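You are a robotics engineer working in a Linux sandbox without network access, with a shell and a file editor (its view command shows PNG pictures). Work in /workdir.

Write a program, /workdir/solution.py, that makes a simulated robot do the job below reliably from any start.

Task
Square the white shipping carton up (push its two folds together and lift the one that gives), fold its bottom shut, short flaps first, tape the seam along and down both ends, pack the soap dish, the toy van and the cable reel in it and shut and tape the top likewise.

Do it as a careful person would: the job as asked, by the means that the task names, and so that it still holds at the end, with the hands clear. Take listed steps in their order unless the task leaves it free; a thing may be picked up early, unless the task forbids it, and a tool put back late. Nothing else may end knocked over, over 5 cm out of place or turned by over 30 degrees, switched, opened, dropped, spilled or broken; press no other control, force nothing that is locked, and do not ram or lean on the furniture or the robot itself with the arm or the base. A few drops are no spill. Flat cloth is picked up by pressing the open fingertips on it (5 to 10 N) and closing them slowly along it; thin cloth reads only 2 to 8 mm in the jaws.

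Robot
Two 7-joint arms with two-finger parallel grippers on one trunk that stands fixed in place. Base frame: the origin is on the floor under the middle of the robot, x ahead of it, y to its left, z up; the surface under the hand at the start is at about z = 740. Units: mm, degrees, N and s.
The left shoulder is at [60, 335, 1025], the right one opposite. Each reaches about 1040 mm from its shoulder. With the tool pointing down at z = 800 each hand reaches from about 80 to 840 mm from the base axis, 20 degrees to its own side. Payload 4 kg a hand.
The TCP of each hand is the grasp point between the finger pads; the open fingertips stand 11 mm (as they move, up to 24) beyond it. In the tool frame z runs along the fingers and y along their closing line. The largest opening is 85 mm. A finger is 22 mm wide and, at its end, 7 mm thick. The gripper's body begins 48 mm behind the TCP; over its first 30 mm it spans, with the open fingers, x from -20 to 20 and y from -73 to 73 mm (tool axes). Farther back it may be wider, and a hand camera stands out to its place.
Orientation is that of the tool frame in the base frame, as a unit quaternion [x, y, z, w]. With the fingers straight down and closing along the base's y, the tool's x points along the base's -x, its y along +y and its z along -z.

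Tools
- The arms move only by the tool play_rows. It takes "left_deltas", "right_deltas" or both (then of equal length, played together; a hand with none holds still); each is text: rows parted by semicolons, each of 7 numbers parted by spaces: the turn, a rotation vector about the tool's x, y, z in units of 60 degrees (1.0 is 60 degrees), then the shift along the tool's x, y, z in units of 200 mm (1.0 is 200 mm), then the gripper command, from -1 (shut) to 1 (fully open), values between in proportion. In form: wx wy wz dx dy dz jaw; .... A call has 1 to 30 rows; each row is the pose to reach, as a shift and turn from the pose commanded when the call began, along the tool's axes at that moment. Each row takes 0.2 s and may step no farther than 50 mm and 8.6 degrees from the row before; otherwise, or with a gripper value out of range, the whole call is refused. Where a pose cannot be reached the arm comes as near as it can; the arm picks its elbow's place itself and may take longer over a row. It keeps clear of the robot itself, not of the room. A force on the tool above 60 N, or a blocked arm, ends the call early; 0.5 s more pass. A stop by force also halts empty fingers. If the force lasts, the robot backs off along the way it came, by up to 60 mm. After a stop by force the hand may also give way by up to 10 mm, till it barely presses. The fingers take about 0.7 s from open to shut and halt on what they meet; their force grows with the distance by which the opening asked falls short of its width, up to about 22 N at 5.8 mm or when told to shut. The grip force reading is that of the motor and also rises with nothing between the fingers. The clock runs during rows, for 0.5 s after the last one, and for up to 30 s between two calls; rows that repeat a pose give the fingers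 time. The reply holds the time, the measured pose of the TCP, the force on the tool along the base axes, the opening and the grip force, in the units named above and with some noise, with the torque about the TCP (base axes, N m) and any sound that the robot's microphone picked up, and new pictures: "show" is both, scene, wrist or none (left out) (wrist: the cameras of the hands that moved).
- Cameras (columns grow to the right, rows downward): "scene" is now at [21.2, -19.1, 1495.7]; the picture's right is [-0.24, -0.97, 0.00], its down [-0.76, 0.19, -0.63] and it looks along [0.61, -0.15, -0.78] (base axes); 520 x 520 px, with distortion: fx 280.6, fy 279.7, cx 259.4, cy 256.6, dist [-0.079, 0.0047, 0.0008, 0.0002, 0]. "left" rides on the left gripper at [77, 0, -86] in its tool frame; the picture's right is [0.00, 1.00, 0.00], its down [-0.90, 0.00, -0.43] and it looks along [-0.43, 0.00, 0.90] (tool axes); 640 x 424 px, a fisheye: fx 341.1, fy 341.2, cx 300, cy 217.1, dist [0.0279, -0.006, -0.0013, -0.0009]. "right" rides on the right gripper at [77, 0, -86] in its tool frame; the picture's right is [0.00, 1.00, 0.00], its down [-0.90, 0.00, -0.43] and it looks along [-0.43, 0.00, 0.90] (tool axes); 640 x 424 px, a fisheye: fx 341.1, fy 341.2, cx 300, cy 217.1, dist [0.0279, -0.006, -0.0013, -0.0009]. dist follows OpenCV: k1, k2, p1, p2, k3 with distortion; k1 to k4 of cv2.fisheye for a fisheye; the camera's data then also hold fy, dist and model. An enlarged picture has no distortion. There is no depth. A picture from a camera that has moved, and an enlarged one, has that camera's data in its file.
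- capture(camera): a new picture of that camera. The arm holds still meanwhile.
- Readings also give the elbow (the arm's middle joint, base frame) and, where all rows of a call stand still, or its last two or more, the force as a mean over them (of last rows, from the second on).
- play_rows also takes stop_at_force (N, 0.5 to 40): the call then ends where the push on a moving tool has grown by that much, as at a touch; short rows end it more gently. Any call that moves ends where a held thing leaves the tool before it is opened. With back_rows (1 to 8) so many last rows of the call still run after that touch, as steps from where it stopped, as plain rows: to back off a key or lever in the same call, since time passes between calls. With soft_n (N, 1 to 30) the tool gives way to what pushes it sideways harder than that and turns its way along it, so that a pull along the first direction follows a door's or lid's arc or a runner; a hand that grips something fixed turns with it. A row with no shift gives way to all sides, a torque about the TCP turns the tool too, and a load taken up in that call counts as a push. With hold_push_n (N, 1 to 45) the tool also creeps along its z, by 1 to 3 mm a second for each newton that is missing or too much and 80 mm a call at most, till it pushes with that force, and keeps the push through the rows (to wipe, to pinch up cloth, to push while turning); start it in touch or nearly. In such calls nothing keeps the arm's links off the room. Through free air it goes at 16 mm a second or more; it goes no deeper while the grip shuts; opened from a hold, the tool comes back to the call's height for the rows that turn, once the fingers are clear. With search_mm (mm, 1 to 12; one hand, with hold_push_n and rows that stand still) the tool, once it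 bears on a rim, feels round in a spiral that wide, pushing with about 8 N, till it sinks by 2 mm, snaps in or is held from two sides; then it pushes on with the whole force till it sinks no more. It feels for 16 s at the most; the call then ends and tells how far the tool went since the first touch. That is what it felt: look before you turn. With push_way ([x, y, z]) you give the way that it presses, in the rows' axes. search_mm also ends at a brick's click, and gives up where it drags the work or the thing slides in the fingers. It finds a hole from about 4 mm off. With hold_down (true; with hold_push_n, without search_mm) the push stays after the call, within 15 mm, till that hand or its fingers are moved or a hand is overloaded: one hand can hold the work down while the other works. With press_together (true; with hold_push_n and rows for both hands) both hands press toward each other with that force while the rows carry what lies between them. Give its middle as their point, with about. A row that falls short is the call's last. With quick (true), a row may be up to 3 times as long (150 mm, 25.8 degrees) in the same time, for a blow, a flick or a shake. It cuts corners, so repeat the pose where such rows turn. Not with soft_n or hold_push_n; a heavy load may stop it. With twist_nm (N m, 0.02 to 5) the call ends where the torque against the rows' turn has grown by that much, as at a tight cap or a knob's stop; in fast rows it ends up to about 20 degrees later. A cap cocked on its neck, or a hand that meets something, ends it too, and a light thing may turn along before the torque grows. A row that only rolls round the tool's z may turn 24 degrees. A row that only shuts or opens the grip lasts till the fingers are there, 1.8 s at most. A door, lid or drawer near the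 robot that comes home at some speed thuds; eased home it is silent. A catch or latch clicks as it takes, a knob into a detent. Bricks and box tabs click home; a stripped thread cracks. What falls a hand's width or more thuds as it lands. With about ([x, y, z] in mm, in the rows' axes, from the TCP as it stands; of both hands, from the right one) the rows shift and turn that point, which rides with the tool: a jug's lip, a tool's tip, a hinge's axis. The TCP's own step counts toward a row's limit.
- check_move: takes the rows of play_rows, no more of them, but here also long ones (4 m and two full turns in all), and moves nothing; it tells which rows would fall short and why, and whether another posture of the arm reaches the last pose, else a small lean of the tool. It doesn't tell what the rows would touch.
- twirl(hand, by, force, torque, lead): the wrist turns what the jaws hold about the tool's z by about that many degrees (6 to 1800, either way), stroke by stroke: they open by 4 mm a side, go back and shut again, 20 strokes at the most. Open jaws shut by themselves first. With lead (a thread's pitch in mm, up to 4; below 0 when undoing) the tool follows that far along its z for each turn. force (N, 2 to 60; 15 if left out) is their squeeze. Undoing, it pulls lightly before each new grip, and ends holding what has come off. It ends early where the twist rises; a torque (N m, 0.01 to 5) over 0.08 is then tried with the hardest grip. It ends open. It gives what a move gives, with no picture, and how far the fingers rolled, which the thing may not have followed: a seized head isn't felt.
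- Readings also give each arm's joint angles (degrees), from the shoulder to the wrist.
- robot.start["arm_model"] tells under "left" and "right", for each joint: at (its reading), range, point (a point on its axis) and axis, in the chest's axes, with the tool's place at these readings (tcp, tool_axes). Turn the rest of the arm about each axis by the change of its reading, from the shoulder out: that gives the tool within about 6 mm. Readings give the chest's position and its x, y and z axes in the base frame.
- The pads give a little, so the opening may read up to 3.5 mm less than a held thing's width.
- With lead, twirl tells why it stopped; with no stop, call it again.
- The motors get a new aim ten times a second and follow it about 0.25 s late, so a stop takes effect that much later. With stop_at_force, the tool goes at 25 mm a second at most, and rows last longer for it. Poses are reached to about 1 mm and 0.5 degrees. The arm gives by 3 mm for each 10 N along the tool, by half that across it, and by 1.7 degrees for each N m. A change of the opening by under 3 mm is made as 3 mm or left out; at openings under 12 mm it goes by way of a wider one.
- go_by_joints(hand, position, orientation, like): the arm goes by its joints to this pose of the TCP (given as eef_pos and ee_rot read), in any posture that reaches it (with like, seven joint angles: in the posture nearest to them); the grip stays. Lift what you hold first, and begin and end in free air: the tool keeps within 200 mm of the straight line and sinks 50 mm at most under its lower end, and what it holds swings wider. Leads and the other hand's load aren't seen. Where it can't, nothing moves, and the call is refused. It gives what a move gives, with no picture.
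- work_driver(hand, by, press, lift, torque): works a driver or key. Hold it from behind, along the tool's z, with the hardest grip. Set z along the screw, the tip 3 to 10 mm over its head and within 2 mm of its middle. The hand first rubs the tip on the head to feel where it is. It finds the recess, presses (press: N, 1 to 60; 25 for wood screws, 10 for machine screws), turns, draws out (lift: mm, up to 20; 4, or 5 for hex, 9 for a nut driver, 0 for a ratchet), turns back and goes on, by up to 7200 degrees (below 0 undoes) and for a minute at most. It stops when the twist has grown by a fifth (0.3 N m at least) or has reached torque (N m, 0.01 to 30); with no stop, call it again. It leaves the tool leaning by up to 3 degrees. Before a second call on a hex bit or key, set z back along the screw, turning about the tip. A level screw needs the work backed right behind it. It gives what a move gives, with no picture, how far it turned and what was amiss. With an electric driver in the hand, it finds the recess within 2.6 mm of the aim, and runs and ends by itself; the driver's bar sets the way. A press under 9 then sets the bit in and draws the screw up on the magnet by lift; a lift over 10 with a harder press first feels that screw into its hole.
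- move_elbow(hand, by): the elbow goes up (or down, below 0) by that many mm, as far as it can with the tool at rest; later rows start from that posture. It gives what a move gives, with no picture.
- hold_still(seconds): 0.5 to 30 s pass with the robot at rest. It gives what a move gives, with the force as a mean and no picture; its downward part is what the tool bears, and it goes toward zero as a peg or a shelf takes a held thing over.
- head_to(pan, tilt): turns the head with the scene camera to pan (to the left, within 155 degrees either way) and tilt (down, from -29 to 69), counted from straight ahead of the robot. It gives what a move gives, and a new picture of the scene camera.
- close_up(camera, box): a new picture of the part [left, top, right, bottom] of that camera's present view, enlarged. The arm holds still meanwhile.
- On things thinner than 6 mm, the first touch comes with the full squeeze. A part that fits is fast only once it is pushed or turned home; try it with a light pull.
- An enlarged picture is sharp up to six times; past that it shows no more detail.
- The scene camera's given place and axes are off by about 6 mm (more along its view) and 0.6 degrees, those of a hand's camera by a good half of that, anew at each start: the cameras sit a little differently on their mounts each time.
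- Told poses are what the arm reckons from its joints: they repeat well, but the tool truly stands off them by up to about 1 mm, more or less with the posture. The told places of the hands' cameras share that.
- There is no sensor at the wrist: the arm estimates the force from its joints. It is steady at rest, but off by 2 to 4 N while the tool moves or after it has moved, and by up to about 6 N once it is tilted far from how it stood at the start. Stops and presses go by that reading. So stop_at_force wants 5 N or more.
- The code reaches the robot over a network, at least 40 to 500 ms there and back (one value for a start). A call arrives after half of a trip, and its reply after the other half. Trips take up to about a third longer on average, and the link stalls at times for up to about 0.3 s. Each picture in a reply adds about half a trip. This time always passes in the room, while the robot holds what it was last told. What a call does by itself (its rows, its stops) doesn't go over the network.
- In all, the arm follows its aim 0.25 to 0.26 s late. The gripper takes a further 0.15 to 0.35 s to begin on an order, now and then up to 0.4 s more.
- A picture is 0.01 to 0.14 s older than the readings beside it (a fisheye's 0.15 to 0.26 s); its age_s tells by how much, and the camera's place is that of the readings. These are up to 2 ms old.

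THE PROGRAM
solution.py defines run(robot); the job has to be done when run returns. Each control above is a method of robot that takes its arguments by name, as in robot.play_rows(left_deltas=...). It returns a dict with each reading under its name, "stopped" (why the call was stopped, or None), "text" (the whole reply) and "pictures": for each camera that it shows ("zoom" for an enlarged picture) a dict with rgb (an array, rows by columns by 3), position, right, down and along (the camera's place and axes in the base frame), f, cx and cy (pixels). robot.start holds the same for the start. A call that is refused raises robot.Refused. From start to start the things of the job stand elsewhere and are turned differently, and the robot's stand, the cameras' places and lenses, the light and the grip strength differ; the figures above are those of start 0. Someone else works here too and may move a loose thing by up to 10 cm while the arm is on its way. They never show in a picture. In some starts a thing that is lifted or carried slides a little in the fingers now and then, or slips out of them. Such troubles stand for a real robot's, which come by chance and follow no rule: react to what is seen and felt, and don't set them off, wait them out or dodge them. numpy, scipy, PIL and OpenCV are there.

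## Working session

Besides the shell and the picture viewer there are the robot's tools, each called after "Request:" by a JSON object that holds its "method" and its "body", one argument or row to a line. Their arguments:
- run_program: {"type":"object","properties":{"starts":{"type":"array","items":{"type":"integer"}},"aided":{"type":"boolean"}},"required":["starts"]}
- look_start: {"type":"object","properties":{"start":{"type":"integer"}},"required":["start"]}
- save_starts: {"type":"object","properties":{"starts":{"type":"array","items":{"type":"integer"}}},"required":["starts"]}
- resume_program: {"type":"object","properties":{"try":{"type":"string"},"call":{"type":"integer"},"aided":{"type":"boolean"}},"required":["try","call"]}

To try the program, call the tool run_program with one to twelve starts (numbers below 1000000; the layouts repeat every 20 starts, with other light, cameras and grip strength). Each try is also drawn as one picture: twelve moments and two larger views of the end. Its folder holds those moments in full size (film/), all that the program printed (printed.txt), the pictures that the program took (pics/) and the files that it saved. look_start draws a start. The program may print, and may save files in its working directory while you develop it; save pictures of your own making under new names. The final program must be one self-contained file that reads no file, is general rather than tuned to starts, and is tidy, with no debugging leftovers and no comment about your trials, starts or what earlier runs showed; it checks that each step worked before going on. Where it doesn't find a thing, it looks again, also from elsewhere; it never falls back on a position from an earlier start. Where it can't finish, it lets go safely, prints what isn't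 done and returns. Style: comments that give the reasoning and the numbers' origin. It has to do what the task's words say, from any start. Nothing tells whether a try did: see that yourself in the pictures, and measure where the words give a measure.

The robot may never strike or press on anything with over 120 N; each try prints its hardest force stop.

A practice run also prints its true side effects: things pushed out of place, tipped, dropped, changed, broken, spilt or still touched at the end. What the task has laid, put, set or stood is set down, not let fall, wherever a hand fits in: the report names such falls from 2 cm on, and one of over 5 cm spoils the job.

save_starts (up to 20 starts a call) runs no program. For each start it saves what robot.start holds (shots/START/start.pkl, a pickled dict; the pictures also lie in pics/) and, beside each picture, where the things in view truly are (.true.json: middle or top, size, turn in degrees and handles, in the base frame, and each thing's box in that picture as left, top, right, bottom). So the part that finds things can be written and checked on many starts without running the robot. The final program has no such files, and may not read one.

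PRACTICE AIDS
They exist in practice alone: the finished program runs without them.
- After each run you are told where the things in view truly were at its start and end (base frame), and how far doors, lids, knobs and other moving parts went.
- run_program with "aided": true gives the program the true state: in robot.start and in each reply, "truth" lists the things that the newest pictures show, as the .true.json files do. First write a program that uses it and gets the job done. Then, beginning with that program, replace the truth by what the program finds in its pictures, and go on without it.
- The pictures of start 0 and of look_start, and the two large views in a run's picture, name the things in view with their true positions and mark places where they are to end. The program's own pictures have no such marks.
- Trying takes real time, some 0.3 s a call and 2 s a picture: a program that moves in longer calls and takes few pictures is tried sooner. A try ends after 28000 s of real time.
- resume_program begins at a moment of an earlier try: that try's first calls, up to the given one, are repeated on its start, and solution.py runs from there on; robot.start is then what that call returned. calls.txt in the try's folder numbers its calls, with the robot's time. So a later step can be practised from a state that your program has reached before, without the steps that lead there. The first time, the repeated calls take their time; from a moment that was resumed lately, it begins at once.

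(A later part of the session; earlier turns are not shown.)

```bash
cd /workdir; cat src/e_scene.py src/f_carton.py
```

```text
# ---------------------------------------------------------------- keeping track of things

class Scene:
    """Finds things, and checks before each grasp that they are still where they were."""

    def __init__(self, hands):
        self.hands = hands
        self.views = []         # from the hands, at the last approach

    def overview(self, pan=5):
        self.hands.park(*(hand for hand in HANDS if hand not in self.hands.laden))
        self.hands.call("head_to", pan=pan, tilt=58)
        return self.hands.look("scene")

    def find(self, thing, guess, reach=280):
        """Looks with the head: ahead, to either side, and then together with the hands."""
        for pan in (5, 30, -25):
            place = locate(self.overview(pan), thing, guess, reach)
            if place is not None:
                return place
        hand = "left" if guess[1] > 0 else "right"
        if hand not in self.hands.laden:
            above = vec(np.clip(guess[0], 380, 560), guess[1], TABLE + 380)
            self.hands.travel({hand: Pose(above, tool_axes(-Z, X), 85)})
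            place = locate(self.hands.look(hand), thing, guess, reach)
        if place is None:
            raise Trouble(f"the {thing.name} is not to be seen")
        return place

    def approach(self, thing, place, stance):
        """Brings hands to stance(place), and returns the place that their cameras show.
        If the thing has been moved meanwhile, the hands follow it."""
        for _ in range(5):
            poses = stance(place)
            self.hands.travel(poses)
            self.views = self.hands.look(*poses)
            seen = locate(self.views, thing, place, 120)
            if seen is not None and np.linalg.norm(seen[:2] - place[:2]) < 25:
                return seen
            place = self.find(thing, place, 150) if seen is None else seen
        raise Trouble(f"the {thing.name} does not stay in one place")


def clutter(view, flat_place, points):
    """Which points of the table are taken by anything but the flat carton."""
    origin, along, across = table_frame(flat_place)
    on_carton = ((abs((points - origin) @ along + SIDE) < END + SIDE + 12)
                 & (abs((points - origin) @ across) < OPEN + 12))
    return ~on_carton & ~(view.sample("wood", points) > 0.5)


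def free_spot(view, flat_place, wanted, xs, ys, room):
    """Of the spots at xs and ys, the one next to the wanted one that has bare table
    round it. Room is (to the front, to the back, to either side)."""
    spots = block(xs, ys, (TABLE,))
    patch = block(range(-room[0], room[1] + 1, 10), range(-room[2], room[2] + 1, 10), (0,))
    taken = clutter(view, flat_place, spots[:, None] + patch).mean(axis=1)
    return spots[np.argmin(3000 * taken + np.linalg.norm(spots[:, :2] - wanted, axis=1)), :2]


# ---------------------------------------------------------------- the carton

class Carton:
    """Squares, moves, turns and folds the carton, and knows its shape and its place."""

    def __init__(self, hands, scene):
        self.hands, self.scene = hands, scene
        self.shape, self.place = Tube(), None
        self.berth = None       # where it is to stand for the present step

    def frame(self, place=None):
        """The centre, the way to the left hand's end, and the way to the near long wall."""
        origin, along, across = table_frame(self.place if place is None else place)
        return origin + Z * self.shape.centre, along, across

    def is_at(self, place, mm, degrees):
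        off = self.place[:3] - place[:3]
        return np.linalg.norm(off[:2]) < mm and abs(off[2]) < degrees

    def approach(self, stance):
        """A place that the hands have set is truer than a picture, unless that is far off.
        Away from its berth there may be no room to work on the carton."""
        seen = self.scene.approach(self.shape, self.place, stance)
        if not self.is_at(seen, 7, 4):
            self.place = seen
        if self.berth is not None and not self.is_at(self.berth, 25, 8):
            raise Trouble("the carton has been moved")

    # ------------------------------------------------------------ squaring

    def fold_poses(self, place, offset, angle, squeeze, left_tilt=9, slide=0, floor=(0, 0)):
        """Shut fingers with a pad's corner in the groove of each fold.

        The groove is 3.3 mm above the table. The left fold stays there while the right
        one swings about the far edge of the lower wall. The squeeze is the overtravel of
        each hand along the diagonal; slide moves the whole carton to the right.
        """
        origin, along, across = table_frame(place)
        origin = origin + across * offset - along * slide
        c, s = cos_sin(angle)
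        left = origin + along * 100 + Z * 3.3
        right = origin - along * (100 + 140 * c) + Z * (3.3 + 140 * s)
        # A leaning pad stands on its outer corner, which lifts the inner one.
        lift = max(0, 2 * PAD * cos_sin(left_tilt)[1] - 3)
        return {"left": tips_at(left - along * squeeze + Z * (lift + floor[0]),
                                leaning(along, left_tilt, along), edge=-1),
                "right": tips_at(right + unit(left - right) * squeeze + Z * floor[1],
                                 leaning(-along, 20, -along), edge=-1)}

    def feel_table(self, poses):
        """How much higher than in these poses each hand finds the table."""
        hands = self.hands
        hands.go(all_moved(poses, 14 * Z))
        hands.go(all_moved(poses, -12 * Z), stop_at_force=6)
        hands.go(15, all_moved({hand: hands.aim[hand] for hand in HANDS}, -4 * Z))
        floor = [hands.pose(hand).position[2] - poses[hand].position[2] + 0.3 for hand in HANDS]
        if abs(floor[0] - floor[1]) > 3.5 or min(hands.held_back(hand)[2] for hand in HANDS) < 1:
            raise Trouble("the fingers did not come down on bare table")
        return floor

    def open_up(self, offset):
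        """Pushes the folds together and lifts the right one till the walls are upright."""
        hands = self.hands
        self.place = self.scene.approach(self.shape, self.place, lambda place: all_moved(
            self.fold_poses(place, offset, max(place[3], 2), -14), 130 * Z))
        flat = self.place[3] < 12
        start = 2 if flat else min(self.place[3], 85)

        def at(*arguments):
            return self.fold_poses(self.place, offset, *arguments, floor=floor)

        floor = (0, 0)
        if flat:
            floor = self.feel_table(at(2, -14))
        hands.go(100, at(start, -14), 25, at(start, 0))
        # 20 mm of overtravel is about 30 N, which the first degrees need. Later 3 N do.
        for angles in ((2, 4, 8, 14, 22, 30), range(35, 91, 5)):
            hands.go(18 if angles[0] < 30 else 40, *(
                at(angle, np.interp(angle, (2, 8, 14, 22, 30, 35), (20, 21, 14, 8, 5, 3)),
                   np.interp(angle, (30, 90), (9, 21)), np.interp(angle, (30, 90), (0, 70)))
                for angle in angles if angle >= start or angle == angles[-1] > start))
        # With 3 mm of overtravel downward the right hand holds the walls up alone.
        upright = at(90, 2, 21, 70)
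        hands.go(10, {"left": upright["left"], "right": moved(upright["right"], -3 * Z)})
        _, along, _ = self.frame()
        self.place = vec(*(self.place[:2] - 70 * along[:2]), self.place[2], 90)
        clear = moved(upright["left"], 25 * along + 8 * Z)
        hands.go({"left": clear}, {"left": moved(clear, 20 * along + 170 * Z)},
                 {"left": self.on_back_wall(90, 30)}, 100, {"left": self.on_back_wall(90, 4)},
                 12, {"left": self.on_back_wall(90, -7)},
                 75, {"right": moved(upright["right"], 60 * unit(140 * Z - 200 * along))})

    def on_back_wall(self, angle, gap):
        """Half-open left fingers on the upper wall, 25 mm from the fold that was lifted."""
        origin, along, _ = table_frame(self.place)
        c, s = cos_sin(angle)
        point = origin - along * (55 + 140 * c) + Z * (6.5 + 140 * s + gap)
        return tips_at(point, leaning(along, 15, along), 50, edge=1)

    def overfold(self, start, end, dwell):
        """Drags the upper wall on to an angle, lets the creases creep, and eases it back."""
        def at(angle, gaps):
            return {"left": self.on_back_wall(angle, np.interp(angle, (100, 125), gaps))}

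        self.hands.go(40, *(at(angle, (-7, -3)) for angle in np.linspace(start, end, 12)))
        self.hands.wait(dwell)
        self.hands.go(40, *(at(angle, (2, -1)) for angle in np.linspace(end, 90, 10)),
                      150, {"left": self.on_back_wall(90, 60)})

    def square(self, offset):
        """The creases spring back by 50 degrees. Held at their limit of 135 for some
        seconds, they come to rest at 90."""
        for dwell in (10, 20, 30, None):
            self.place = self.scene.find(self.shape, self.place, 180)
            angle = self.place[3]
            if 85 < angle < 100:
                self.shape, self.place = Lying(OPEN), self.place[:3]
                return
            if dwell and angle < 65:
                self.open_up(offset)
                self.overfold(90, 135, dwell)
            elif dwell and angle < 90:
                self.hands.travel({"left": self.on_back_wall(angle, 25)})
                self.hands.go(25, {"left": self.on_back_wall(angle, -7)})
                self.overfold(angle, 135, dwell)
        raise Trouble(f"the walls stand at {angle:.0f} degrees")

    # ------------------------------------------------------------ moving and turning

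    def pinch_poses(self, place, gap):
        """Shut fingertips on the two end walls, above the centre of gravity."""
        centre, along, _ = self.frame(place)
        return {hand: tips_at(centre + side * along * (END + CARD + gap) + 25 * Z,
                              leaning(side * along, 18, along), edge=-side)
                for hand, side in zip(HANDS, (1, -1))}

    def squeeze(self, poses_at, gap):
        """Closes both hands on the end walls, and checks that the carton is between them."""
        self.hands.go(120, poses_at(12), 25, poses_at(gap))
        left, right = (self.hands.held_back(hand) for hand in HANDS)
        if not 3 < (left - right) @ self.frame()[1] < 22:
            raise Trouble("the hands did not meet the carton's end walls")

    def bring_to(self, berth):
        """Lifts the carton just off the table between two fingertips, and sets it there."""
        if self.berth is berth:
            return
        at, self.berth = self.pinch_poses, None
        self.approach(lambda place: all_moved(at(place, 25), 130 * Z))
        if not self.is_at(berth, 12, 4):
            self.hands.go(at(self.place, 20))
            self.squeeze(lambda gap: at(self.place, gap), -5)       # about 8 N
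            way = [all_moved(at(place, -5), 12 * Z) for place in np.linspace(self.place, berth, 9)]
            self.hands.go(30, way[0], 70, *way[1:], 25, all_moved(way[-1], -13 * Z),
                          40, at(berth, 12), 200, all_moved(at(berth, 25), 60 * Z))
            self.place = berth
        self.berth = berth

    def clamp_poses(self, place, height, roll, gap):
        """Half-open fingers on the end walls, leaning out by 50 degrees, and rolled about
        the carton's length. Their two tips make the carton follow the roll."""
        origin, along, _ = table_frame(place)
        up = turn_by(roll * along) @ Z
        point = origin + Z * height + up * 28       # keeps the hands off the table
        return {hand: tips_at(point + side * along * (END + CARD + gap),
                              tool_axes(-side * along - 0.84 * up, up), 40, edge=1)
                for hand, side in zip(HANDS, (1, -1))}

    def roll_over(self, before, after, rolls):
        """Turns the carton about its length, from one height of its centre to another."""
        def at(height, roll, gap):
            return self.clamp_poses(self.place, height, roll, gap)

        self.hands.go(at(before + 30, 10, 30), at(before + 30, rolls[0], 30),
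                      at(before, rolls[0], 25))
        self.squeeze(lambda gap: at(before, rolls[0], gap), -6)         # about 9 N
        # The carton's corners swing on a circle; the centre stays so high that they clear.
        steps = np.linspace(0, 90, 13)
        way = [at(before * cos_sin(a)[0] + after * cos_sin(a)[1] + 10, roll, -6)
               for a, roll in zip(steps, np.linspace(*rolls, len(steps)))]
        self.hands.go(40, way[0], 100, *way[1:], 25, at(after - 3, rolls[1], -6),
                      40, at(after, rolls[1], 25), 200, at(after + 60, 10, 45))

    def quarter_turn(self, after, away):
        """Turns the carton's upper side away from the robot or toward it, and looks from
        the ends whether it has come to its new shape. The wrists reach from a roll of
        -38 degrees (toward the robot) to +52."""
        def stance(place, shape):
            return all_moved(self.clamp_poses(place, shape.centre, 0, 40), 110 * Z)

        def likeness(shape):
            """Part of the wrong shape fits too, but only some centimetres aside."""
            place, share = fit(views, shape, self.place, 80)
            return share - np.linalg.norm(place[:2] - self.place[:2]) / 100

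        before = self.shape
        self.approach(lambda place: stance(place, before))
        try:
            self.roll_over(before.centre, after.centre, (-38, 52) if away else (52, -38))
        except Trouble:
            self.hands.retreat()
        self.hands.travel(stance(self.place, after), TABLE)
        views = self.hands.look(*HANDS)
        self.shape = max((before, after), key=likeness)
        if self.shape is before:
            raise Trouble("the carton did not turn")

    # ------------------------------------------------------------ flaps

    def flap_poses(self, place, short, angle, gap=0):
        """A shut fingertip on the outer face of each short or long flap. The two push
        against each other, so the light carton stays where it is."""
        centre, along, across = self.frame(place)
        if short:       # upright toward the end, to dip into the carton
            way, half, hinge, tilt = along, END, SHORT_HINGE, np.interp(angle, (60, 120), (15, 0))
        else:           # leaning toward the end, when the fingertips come close together
            way, half, hinge, tilt = across, SIDE, LONG_HINGE, np.interp(angle, (0, 60), (10, 25))
        c, s = cos_sin(angle)
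        poses = {}
        for hand, out in zip(HANDS, (way, -way)):
            point, normal = centre + out * (half - 49 * s) + Z * (hinge + 49 * c), out * c + Z * s
            camera = camera_side(hand, centre + out * half, heading_of(out))
            axes = leaning(out, tilt, heading(camera))
            stand_off = CARD + gap + abs(normal @ axes[:, :2]) @ (PAD, 7)
            poses[hand] = tips_at(point + normal * stand_off, axes)
        return poses

    def push_on_flaps(self):
        return max(np.linalg.norm(self.hands.read(hand, "force")) for hand in HANDS)

    def fold_short_flaps(self, dwell=10):
        """They spring back by 55 degrees, and have to rest flat for the long ones to
        pass over them. So they are folded far into the carton, and held there."""
        def at(angle, gap=0):
            return self.flap_poses(self.place, True, angle, gap)

        self.approach(lambda place: all_moved(self.flap_poses(place, True, 0, 30), 90 * Z))
        self.hands.go(at(0, 25), 100, *(at(angle) for angle in np.linspace(0, 152, 20)))
        self.hands.wait(dwell)
        self.hands.go(100, *(at(angle) for angle in np.linspace(152, 80, 9)), 200, at(80, 60))
        self.shape = Box(self.shape.centre, 90, self.shape.long)

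    def fold_long_flaps(self):
        """Folds them flat for a while. They rise to about 50 degrees again, which is low
        enough for one hand to press both down."""
        def at(angle, gap=0, place=None):
            return self.flap_poses(self.place if place is None else place, False, angle, gap)

        self.approach(lambda place: all_moved(at(0, 70, place), 90 * Z))
        # From outside and below the tips, so that flaps which lean outward are caught too.
        self.hands.go(all_moved(at(0, 70), -22 * Z), 120, all_moved(at(0, 5), -15 * Z),
                      *(at(angle) for angle in (0, 7, 14, 21)))
        for angle in (26, 32):
            self.hands.go(60, at(angle))
            if self.push_on_flaps() > 18:       # free flaps take 7 N
                self.hands.go(at(0, 25))
                return False
        self.hands.go(100, *(at(angle) for angle in np.linspace(37.5, 90, 8)), 10, at(90, -4))
        flat = all(1.5 < self.hands.held_back(hand)[2] < 7.5 for hand in HANDS)
        self.hands.wait(10)
        self.hands.go(100, *(at(angle) for angle in np.linspace(90, 37.5, 8)), 200, at(37.5, 40))
        self.shape = Box(self.shape.centre, 90, 50)
        if not flat:
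            raise Trouble("the long flaps did not both lie flat")
        return True

    def shut_long_flaps(self):
        """Where they run against the short flaps' edges, those are folded in once more."""
        for dwell in (20, 30):
            if self.fold_long_flaps():
                return
            self.fold_short_flaps(dwell)
        if not self.fold_long_flaps():
            raise Trouble("the long flaps do not pass over the short ones")

    def spread_long_flaps(self):
        """Bends them outward, because the hand with its camera is wider than the carton.
        Both cameras face the robot, away from what stands behind."""
        def at(angle, gap=0, place=None):
            centre, _, across = self.frame(place)
            c, s = cos_sin(angle)
            poses = {}
            for hand, out, tilt in zip(HANDS, (-across, across), (15 * c, 25)):
                camera = camera_side(hand, centre + out * SIDE, heading_of(across))
                axes, normal = leaning(out, tilt, heading(camera)), Z * s - out * c
                reach = np.interp(angle, (0, 40), (57, 40))     # away from the flap's tip
                point = centre + out * (SIDE + reach * s) + Z * (LONG_HINGE + reach * c)
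                stand_off = CARD + gap + abs(normal @ axes[:, :2]) @ (PAD, 7)
                poses[hand] = tips_at(point + normal * stand_off, axes)
            return poses

        self.approach(lambda place: all_moved(at(0, 0, place), 110 * Z))
        self.hands.go(all_moved(at(0, 12), 30 * Z), 80, at(0, 12),
                      *(at(angle) for angle in np.linspace(0, 80, 11)))
        self.hands.wait(2)
        self.hands.go(100, *(at(angle) for angle in np.linspace(80, 30, 7)),
                      200, all_moved(at(30), 70 * Z))
        self.shape = Box(self.shape.centre, 0, -40)
        self.hands.park("left")
```

```bash
cd /workdir; cat src/g_tape.py
```

```text
# ---------------------------------------------------------------- taping

ROLLER = vec(141.5, -50.5, 0)   # its axle, in the gun's frame
ROLLER_RADIUS = 12
HANDLE = vec(-40, -17, 3)       # where the fingers close, just behind the roll
# Held there, the gun can turn nose down in the jaws till its handle rests against the hand.
# It is worked like that: it is steady, and it keeps the wrist away from the shoulder.
SEATED, SEATED_AT = 38, vec(-52, -17, -5)
GUN_HIGH = HIGH + 120           # the drooping nose hangs that far under the fingertips
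# How far the held gun gives at its roller, in mm/N: along the handle, and across it.
GIVE = vec(1 / 1.5, 1 / 0.38)
# A face of the carton: the way to press on it (along the seam, upward), the force, and the
# step in mm by which to feel for it. Tape takes from 4 N on; 8 N on a wall open the jaws.
Face = namedtuple("Face", "way force step")
FIRST_WALL = Face(vec(1, 0), 5.2, 2)
SEAM = Face(vec(0, -1), 6.5, 1.5)
LAST_WALL = Face(vec(-1, 0), 5.2, 2)


def hand_on_gun(droop):
    """The TCP and the tool's axes in the gun's frame, at a droop of its nose."""
    share = np.clip(droop / SEATED, 0, 1)
    return HANDLE + share * (SEATED_AT - HANDLE), turn_by(-droop * Y) @ tool_axes(-Z, -X)


def on_gun(place, grip, height=0, opening=0, droop=0, lean=0, camera=-1):
    """The left hand at a point of a gun that lies at a place; with a droop, only the nose is
    on the table. The hand leans toward the nose, and has its camera on that side (1) or not."""
    origin, along, across = table_frame(place)
    nose = vec(150, 0, -GUN_HALF)
    offset = turn_by(droop * Y) @ (grip - nose) + (nose[0], 0, height)
    axes = turn_by(lean * across) @ tool_axes(-Z, camera * along)
    return {"left": Pose(origin + offset @ [along, across, Z], axes, opening)}


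def take_handle(hands, pose):
    hands.travel(all_moved(pose, 70 * Z))
    if hands.go(pose, stop_at_force=12) or not 18 < hands.grip("left", 0) < 26:     # it reads 22
        hands.grip("left", pose["left"].opening)
        raise Trouble("the tape gun's handle was not caught")
    hands.laden.add("left")


class GunRescue:
    """Brings a gun that has slipped from the hand back to its place, hub up."""

    LANE = vec(410, 470, 90)    # left of the carton, where the gun has room to be turned

    def __init__(self, hands, scene):
        self.hands, self.scene, self.gun = hands, scene, FallenGun()

    def bring_to(self, home):
        """Looks, does what the gun needs next, and looks again."""
        def stance(place):
            above = vec(max(place[0] + 40, 360), place[1], TABLE + 380)
            return {"left": Pose(above, tool_axes(-Z, X), 85)}

        for _ in range(8):
            seen = self.scene.find(self.gun, vec(430, 300, 0), 330)
            seen = self.scene.approach(self.gun, seen, stance)
            place = vec(*self.gun.points(vec(0, 0, 0), seen)[:2], seen[2])
            goal, side = (self.LANE, -1) if self.gun.turned(seen) else (home, 1)
            if self.gun.turned(seen) % 180:
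                self.topple(seen[:3])
            elif np.linalg.norm(place[:2] - goal[:2]) > 25 or abs(wrap(place[2] - goal[2])) > 10:
                self.drag(place, goal, vec(-85, -17 * side, 0))
            elif goal is self.LANE:
                self.turn_over(place)
            else:
                return
        raise Trouble("the tape gun does not come to lie hub up")

    @staticmethod
    def within_reach(place, grip, mean_heading):
        """Near the table's edge the hand has to lean, to keep its wrist 280 mm from the
        shoulder. Its camera takes the side that faces away from the shoulder."""
        def crowding(lean):
            pose = on_gun(place, grip, lean=lean)["left"]
            wrist = pose.position - WRIST * pose.axes[:, 2]
            return max(0, 280 - np.linalg.norm(wrist - SHOULDER["left"]))

        outward = heading(mean_heading) @ (table_frame(place)[0] - SHOULDER["left"])
        return {"lean": min(sorted(range(-40, 41, 5), key=abs), key=crowding),
                "camera": 1 if outward > 0 else -1}

    def lead(self, grasp, *stations):
        """Takes the handle, leads it through some stations, and lets go."""
        take_handle(self.hands, grasp)
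        try:
            self.hands.go(*stations, stop_at_force=25)
        finally:
            self.hands.laden.discard("left")
            self.hands.grip("left", 55)
            self.hands.retreat()

    def topple(self, place):
        """Pushes against the roll's side, high up, toward the lane and off the table's edge."""
        side = np.sign((self.LANE - place)[:2] @ table_frame(place)[2][:2]) or 1
        how = self.within_reach(place, vec(0, -70 * side, 85), place[2])
        start, end = (on_gun(place, vec(0, y * side, 85), **how) for y in (-70, 45))
        self.hands.travel(all_moved(start, 90 * Z))
        self.hands.go(start, end, stop_at_force=12)

    def drag(self, place, goal, grip):
        """Over the table: to the lane, round about the gun's middle, and on to the goal."""
        turns = place[2] + np.linspace(0, wrap(goal[2] - place[2]), 12)
        how = self.within_reach(place, grip, turns.mean())
        way = [place, *(vec(*self.LANE[:2], turn) for turn in turns), goal]
        self.lead(on_gun(place, grip, 0, 55, **how),
                  *(on_gun(spot, grip, 3, **how) for spot in way), on_gun(goal, grip, **how))

    def turn_over(self, place):
        """End over end. Held by the handle's end, the gun is swung down and 25 degrees past
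        upright. With its nose on the table it then turns in the jaws as it is laid down."""
        def at(droop, lean, height=0):
            return on_gun(self.LANE + (0, 0, 180), vec(-125, -17, 0), height, 0, droop, lean, 1)

        grasp = on_gun(place, vec(-125, 17, -1))
        arc = [at(droop, np.interp(droop, (5, 55), (0, -115))) for droop in range(75, -1, -5)]
        self.lead(on_gun(place, vec(-125, 17, -1), 0, 55), all_moved(grasp, 150 * Z),
                  at(75, 0, 35), at(75, -115, 35), *arc)


class HeldGun(Thing):
    """The gun in a hand. Its place is (x, y, droop, z), with x, y and z counted from where
    that droop would put it: they take up the camera's error and any slide in the jaws."""

    def __init__(self, hand):
        super().__init__(GUN.name, GUN.colour, GUN.shape, range(-24, 31, 6))
        self.hand = hand

    def points(self, points, droop):
        tcp, axes = hand_on_gun(droop)
        return self.hand.position + (points - tcp) @ axes @ self.hand.axes.T

    def solids(self, place):
        return [self.points(solid - GUN_HALF * Z, place[2]) + place[[0, 1, 3]]
                for solid in self.shape]


class TapeGun:
    """The left hand works the gun while the right hand holds the flaps down."""

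    # Above the carton and side-on to the head, with the gun's nose toward the right hand.
    SHOWN = Pose(vec(380, 120, 1150), tool_axes(-Z, heading(105)), 0)

    def __init__(self, hands, scene, carton):
        self.hands, self.scene, self.carton = hands, scene, carton
        self.home = None        # where it belongs
        self.at_home = True
        self.droop, self.jaws = 0, 0
        self.free = None        # the force reading with the roller out of touch
        self.felt = vec(0, 0)   # how much farther the carton is felt: along the seam and the gun
        self.strips = 0         # laid on the present seam

    # ------------------------------------------------------------ taking it, putting it back

    @staticmethod
    def grasp_pose(place, height=0, opening=55, droop=0):
        return on_gun(place, hand_on_gun(droop)[0], height, opening, droop)

    def fetch(self):
        hands, self.at_home = self.hands, False
        self.home = self.scene.approach(GUN, self.home, lambda at: self.grasp_pose(at, 190, 85))
        take_handle(hands, self.grasp_pose(self.home))
        self.droop = SEATED
        hands.go(75, self.grasp_pose(self.home, 150, 0))

    def seat(self):
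        """A weak grip lets the gun droop by its own weight. Else the right hand presses on
        the roll's side till the handle meets the left hand. A gun that has slid down in the
        jaws droops farther by itself, and less under that finger."""
        hands, held, nose = self.hands, HeldGun(self.SHOWN), -self.SHOWN.axes[:, 0]

        def finger(droop, gap=0):
            point = held.points(vec(75, 9.5, 28 + gap), droop)
            return {"right": tips_at(point, leaning(nose, 30, nose))}

        for force in (6, 8, 10, None):
            hands.travel({"left": self.SHOWN}, GUN_HIGH)
            seen = locate(self.scene.overview(), held, vec(0, 0, 20, 0), 30)
            if seen is None:
                raise Trouble("the tape gun is not to be seen in the hand")
            self.droop, self.jaws = seen[2], hands.pose("left").opening
            if abs(self.droop - SEATED) < 3.7:
                return
            if force and self.droop < SEATED:
                hands.travel(finger(self.droop, 30), self.SHOWN.position[2] + 60)
                hands.go(*(finger(droop) for droop in np.linspace(self.droop, SEATED + 8, 8)),
                         stop_at_force=force)
                hands.go(finger(SEATED, 50))
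        raise Trouble("the tape gun has slid in the jaws")

    def put_back(self):
        """Nose first, and then down round the nose till the gun lies flat."""
        hands = self.hands
        hands.unwind("left", GUN_HIGH + 60)     # taping leaves the wrist turned over
        hands.travel(self.grasp_pose(self.home, 25, 0, self.droop), GUN_HIGH)
        hands.go(*(self.grasp_pose(self.home, 0, 0, droop)
                   for droop in np.linspace(self.droop, 0, 7)), stop_at_force=20)
        hands.laden.discard("left")
        self.at_home = True
        hands.grip("left", 55)
        hands.go(self.grasp_pose(self.home, 120))

    # ------------------------------------------------------------ laying tape

    def roller_at(self, u, z, pitch, push=(0, 0)):
        """The pose that puts the roller on the seam's line, u along it from the middle and
        z above the shut flaps. The gun points up by pitch from the way along the seam.
        Push is the force that the roller is to press with, along the seam and upward."""
        centre, along, across = self.carton.frame()
        c, s = cos_sin(pitch)
        gun = np.column_stack([along * c + Z * s, along * s - Z * c, across])
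        force = along * push[0] + Z * push[1]
        roller = (centre + along * (u + self.felt[0]) + Z * (SHUT + z) + gun[:, 0] * self.felt[1]
                  + gun[:, :2] @ (GIVE * (force @ gun[:, :2])))
        tcp, axes = hand_on_gun(self.droop)
        return {"left": Pose(roller + gun @ (tcp - ROLLER), gun @ axes, 0)}

    def holder_at(self, u, z, aside=0, opening=70, place=None):
        """The right hand's fingertips, one on each long flap."""
        centre, along, across = self.carton.frame(place)
        point = centre + along * u + Z * (SHUT + z) - across * aside
        return {"right": tips_at(point, tool_axes(-Z, along), opening)}

    def hold_down(self, u):
        """13 mm of overtravel gives 15 N, which shuts the flaps and pins the carton."""
        self.hands.go(self.holder_at(u, 50, opening=60), 80, self.holder_at(u, 5, opening=60),
                      30, self.holder_at(u, -13, opening=60))
        if not 4 < self.hands.held_back("right")[2] < 16:
            raise Trouble("the flaps do not lie flat under the hand")

    def pressing(self, face):
        way = face.way @ [self.carton.frame()[1], Z]
        return (self.free - self.hands.read("left", "force")) @ way

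    def roll(self, face, spots, landing=True):
        """Rolls over spots 20 mm apart. Tape comes off the roll with a rip at about each.

        Till that is heard the roller goes in step by step, but to little more than its
        force, and not so far that the gun prises the jaws open. When it lands on a face it
        begins eight steps short, and allows for the force reading's error.
        """
        hands, deeper = self.hands, face.step * face.way * (1, -1)
        if landing:
            self.free = hands.read("left", "force")
            self.felt = self.felt - 8 * deeper
        for number, spot in enumerate(spots):
            most = face.force + (2.5 if landing and number == 0 else 0.5)
            since = len(hands.heard)
            for steps in range(22):
                hands.go(30, self.roller_at(*spot, face.way * face.force))
                if np.linalg.norm(hands.read("left", "force") - self.free) > 22:
                    raise Trouble("the roller is caught on an edge")
                if "rip" in hands.heard[since:]:
                    self.felt = self.felt + deeper * (steps > 0)
                    break
                if self.pressing(face) > most or hands.pose("left").opening > self.jaws + 1.5:
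                    self.felt = self.felt - deeper * (steps > 0)
                    break
                self.felt = self.felt + deeper
            else:
                raise Trouble("the roller does not meet the carton")

    def cut(self, u, z, since):
        """Raising the handle brings the blade down on the tape, which parts with a snap."""
        for pitch in (-140, -132, -126, -121, -116, -111):
            if "snap" in self.hands.heard[since:] or self.pressing(LAST_WALL) > 12:
                break
            self.hands.go(30, self.roller_at(u, z, pitch, (-3, 0)))
        return "snap" in self.hands.heard[since:]

    def lay_strip(self):
        """One strip: up the right end wall, along the seam and down the left end wall.

        The gun's handle keeps away from the holding hand: it stands at -80 degrees at first
        and at -149 in the end, 20 degrees short of where the blade touches. The roller
        would catch on the card's edges, so it passes them without touching.
        """
        hands, at, carton = self.hands, self.roller_at, self.carton
        wall, top = END + CARD + ROLLER_RADIUS, ROLLER_RADIUS
        self.felt = vec(0, 0)
        hands.travel(at(-wall - 22, 60, -82), GUN_HIGH)
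        carton.approach(lambda place: self.holder_at(68, 130, opening=85, place=place))
        self.hold_down(68)
        hands.go(100, at(-wall - 22, 60, -82), at(-wall - 22, -50, -80))
        self.roll(FIRST_WALL, [(-wall, z, -80) for z in (-50, -30, -11)])
        hands.go(30, at(-wall - 4, -11, -80), at(-wall - 4, 14, -80), at(-110, 28, -75),
                 at(-90, 28, -70))
        self.roll(SEAM, [(u, top, -70) for u in (-90, -70, -50, -30)])
        carton.shape = Box(carton.shape.centre, 90, 90)
        # The tape now holds the flaps. The right hand goes round the gun, to its other side.
        hands.go(60, self.holder_at(68, 10), 200, self.holder_at(68, 60),
                 self.holder_at(68, 60, 135), self.holder_at(-70, 60, 135))
        self.roll(SEAM, [(u, top, -74 - 0.6 * (u + 20)) for u in range(-10, 71, 20)], False)
        hands.go(self.holder_at(-70, 60))
        self.hold_down(-70)
        self.roll(SEAM, [(90, top, -130)], False)
        hands.go(40, at(98, 20, -135), at(wall, 20, -142), at(wall + 14, 5, -149),
                 at(wall + 14, -13, -149))
        since = len(hands.heard)
        self.roll(LAST_WALL, [(wall, z, -149) for z in (-13, -31, -50)])
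        parted = self.cut(wall, -52, since)
        hands.go(60, at(wall + 30, -52, -125), 150, at(wall + 40, 70, -115))
        hands.go(60, self.holder_at(-70, 10), 200, self.holder_at(-70, 80))
        self.strips += 1
        if not parted:
            raise Trouble("the tape was not cut")

    def is_taped(self):
        """Looks at the brown strip from both ends. It is laid 60 mm down each wall; after
        a second strip, over half of that will do."""
        def stance(place):
            return {hand: moved(pose, 60 * Z)._replace(opening=85)
                    for hand, pose in carton.flap_poses(place, True, 0, 30).items()}

        def taped(view, us, zs):
            """A fit to that one view takes out the error of its camera."""
            centre, along, across = carton.frame(refine([view], carton.shape, carton.place)[0])
            lines = [centre + block(us, (aside,), SHUT + vec(*zs)) @ [along, across, Z]
                     for aside in (-10, 0, 10)]
            return (view.sample("brown", np.array(lines)) > 0.5).any(axis=0)

        carton = self.carton
        carton.place = self.scene.approach(carton.shape, carton.place, stance)
        depths = (-15, -35, -57) if self.strips == 1 else (-15, -35)
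        ends = [taped(view, [side * (END + CARD)], depths)
                for view, side in zip(self.scene.views, (1, -1))]
        seam = [taped(view, range(-90, 91, 20), [0]) for view in self.scene.views]
        return np.all(ends) and np.any(seam, axis=0).all()

    def tape(self):
        """A mishap after the strip was laid doesn't call for another one."""
        if not (self.strips and self.is_taped()):
            self.hands.park(*HANDS)
            self.fetch()
            self.seat()
            self.lay_strip()
            self.hands.park("right")
            self.put_back()
            self.hands.park("left")
            if not self.is_taped():
                raise Trouble("the tape does not cover the seam and both ends")
        self.strips = 0
```

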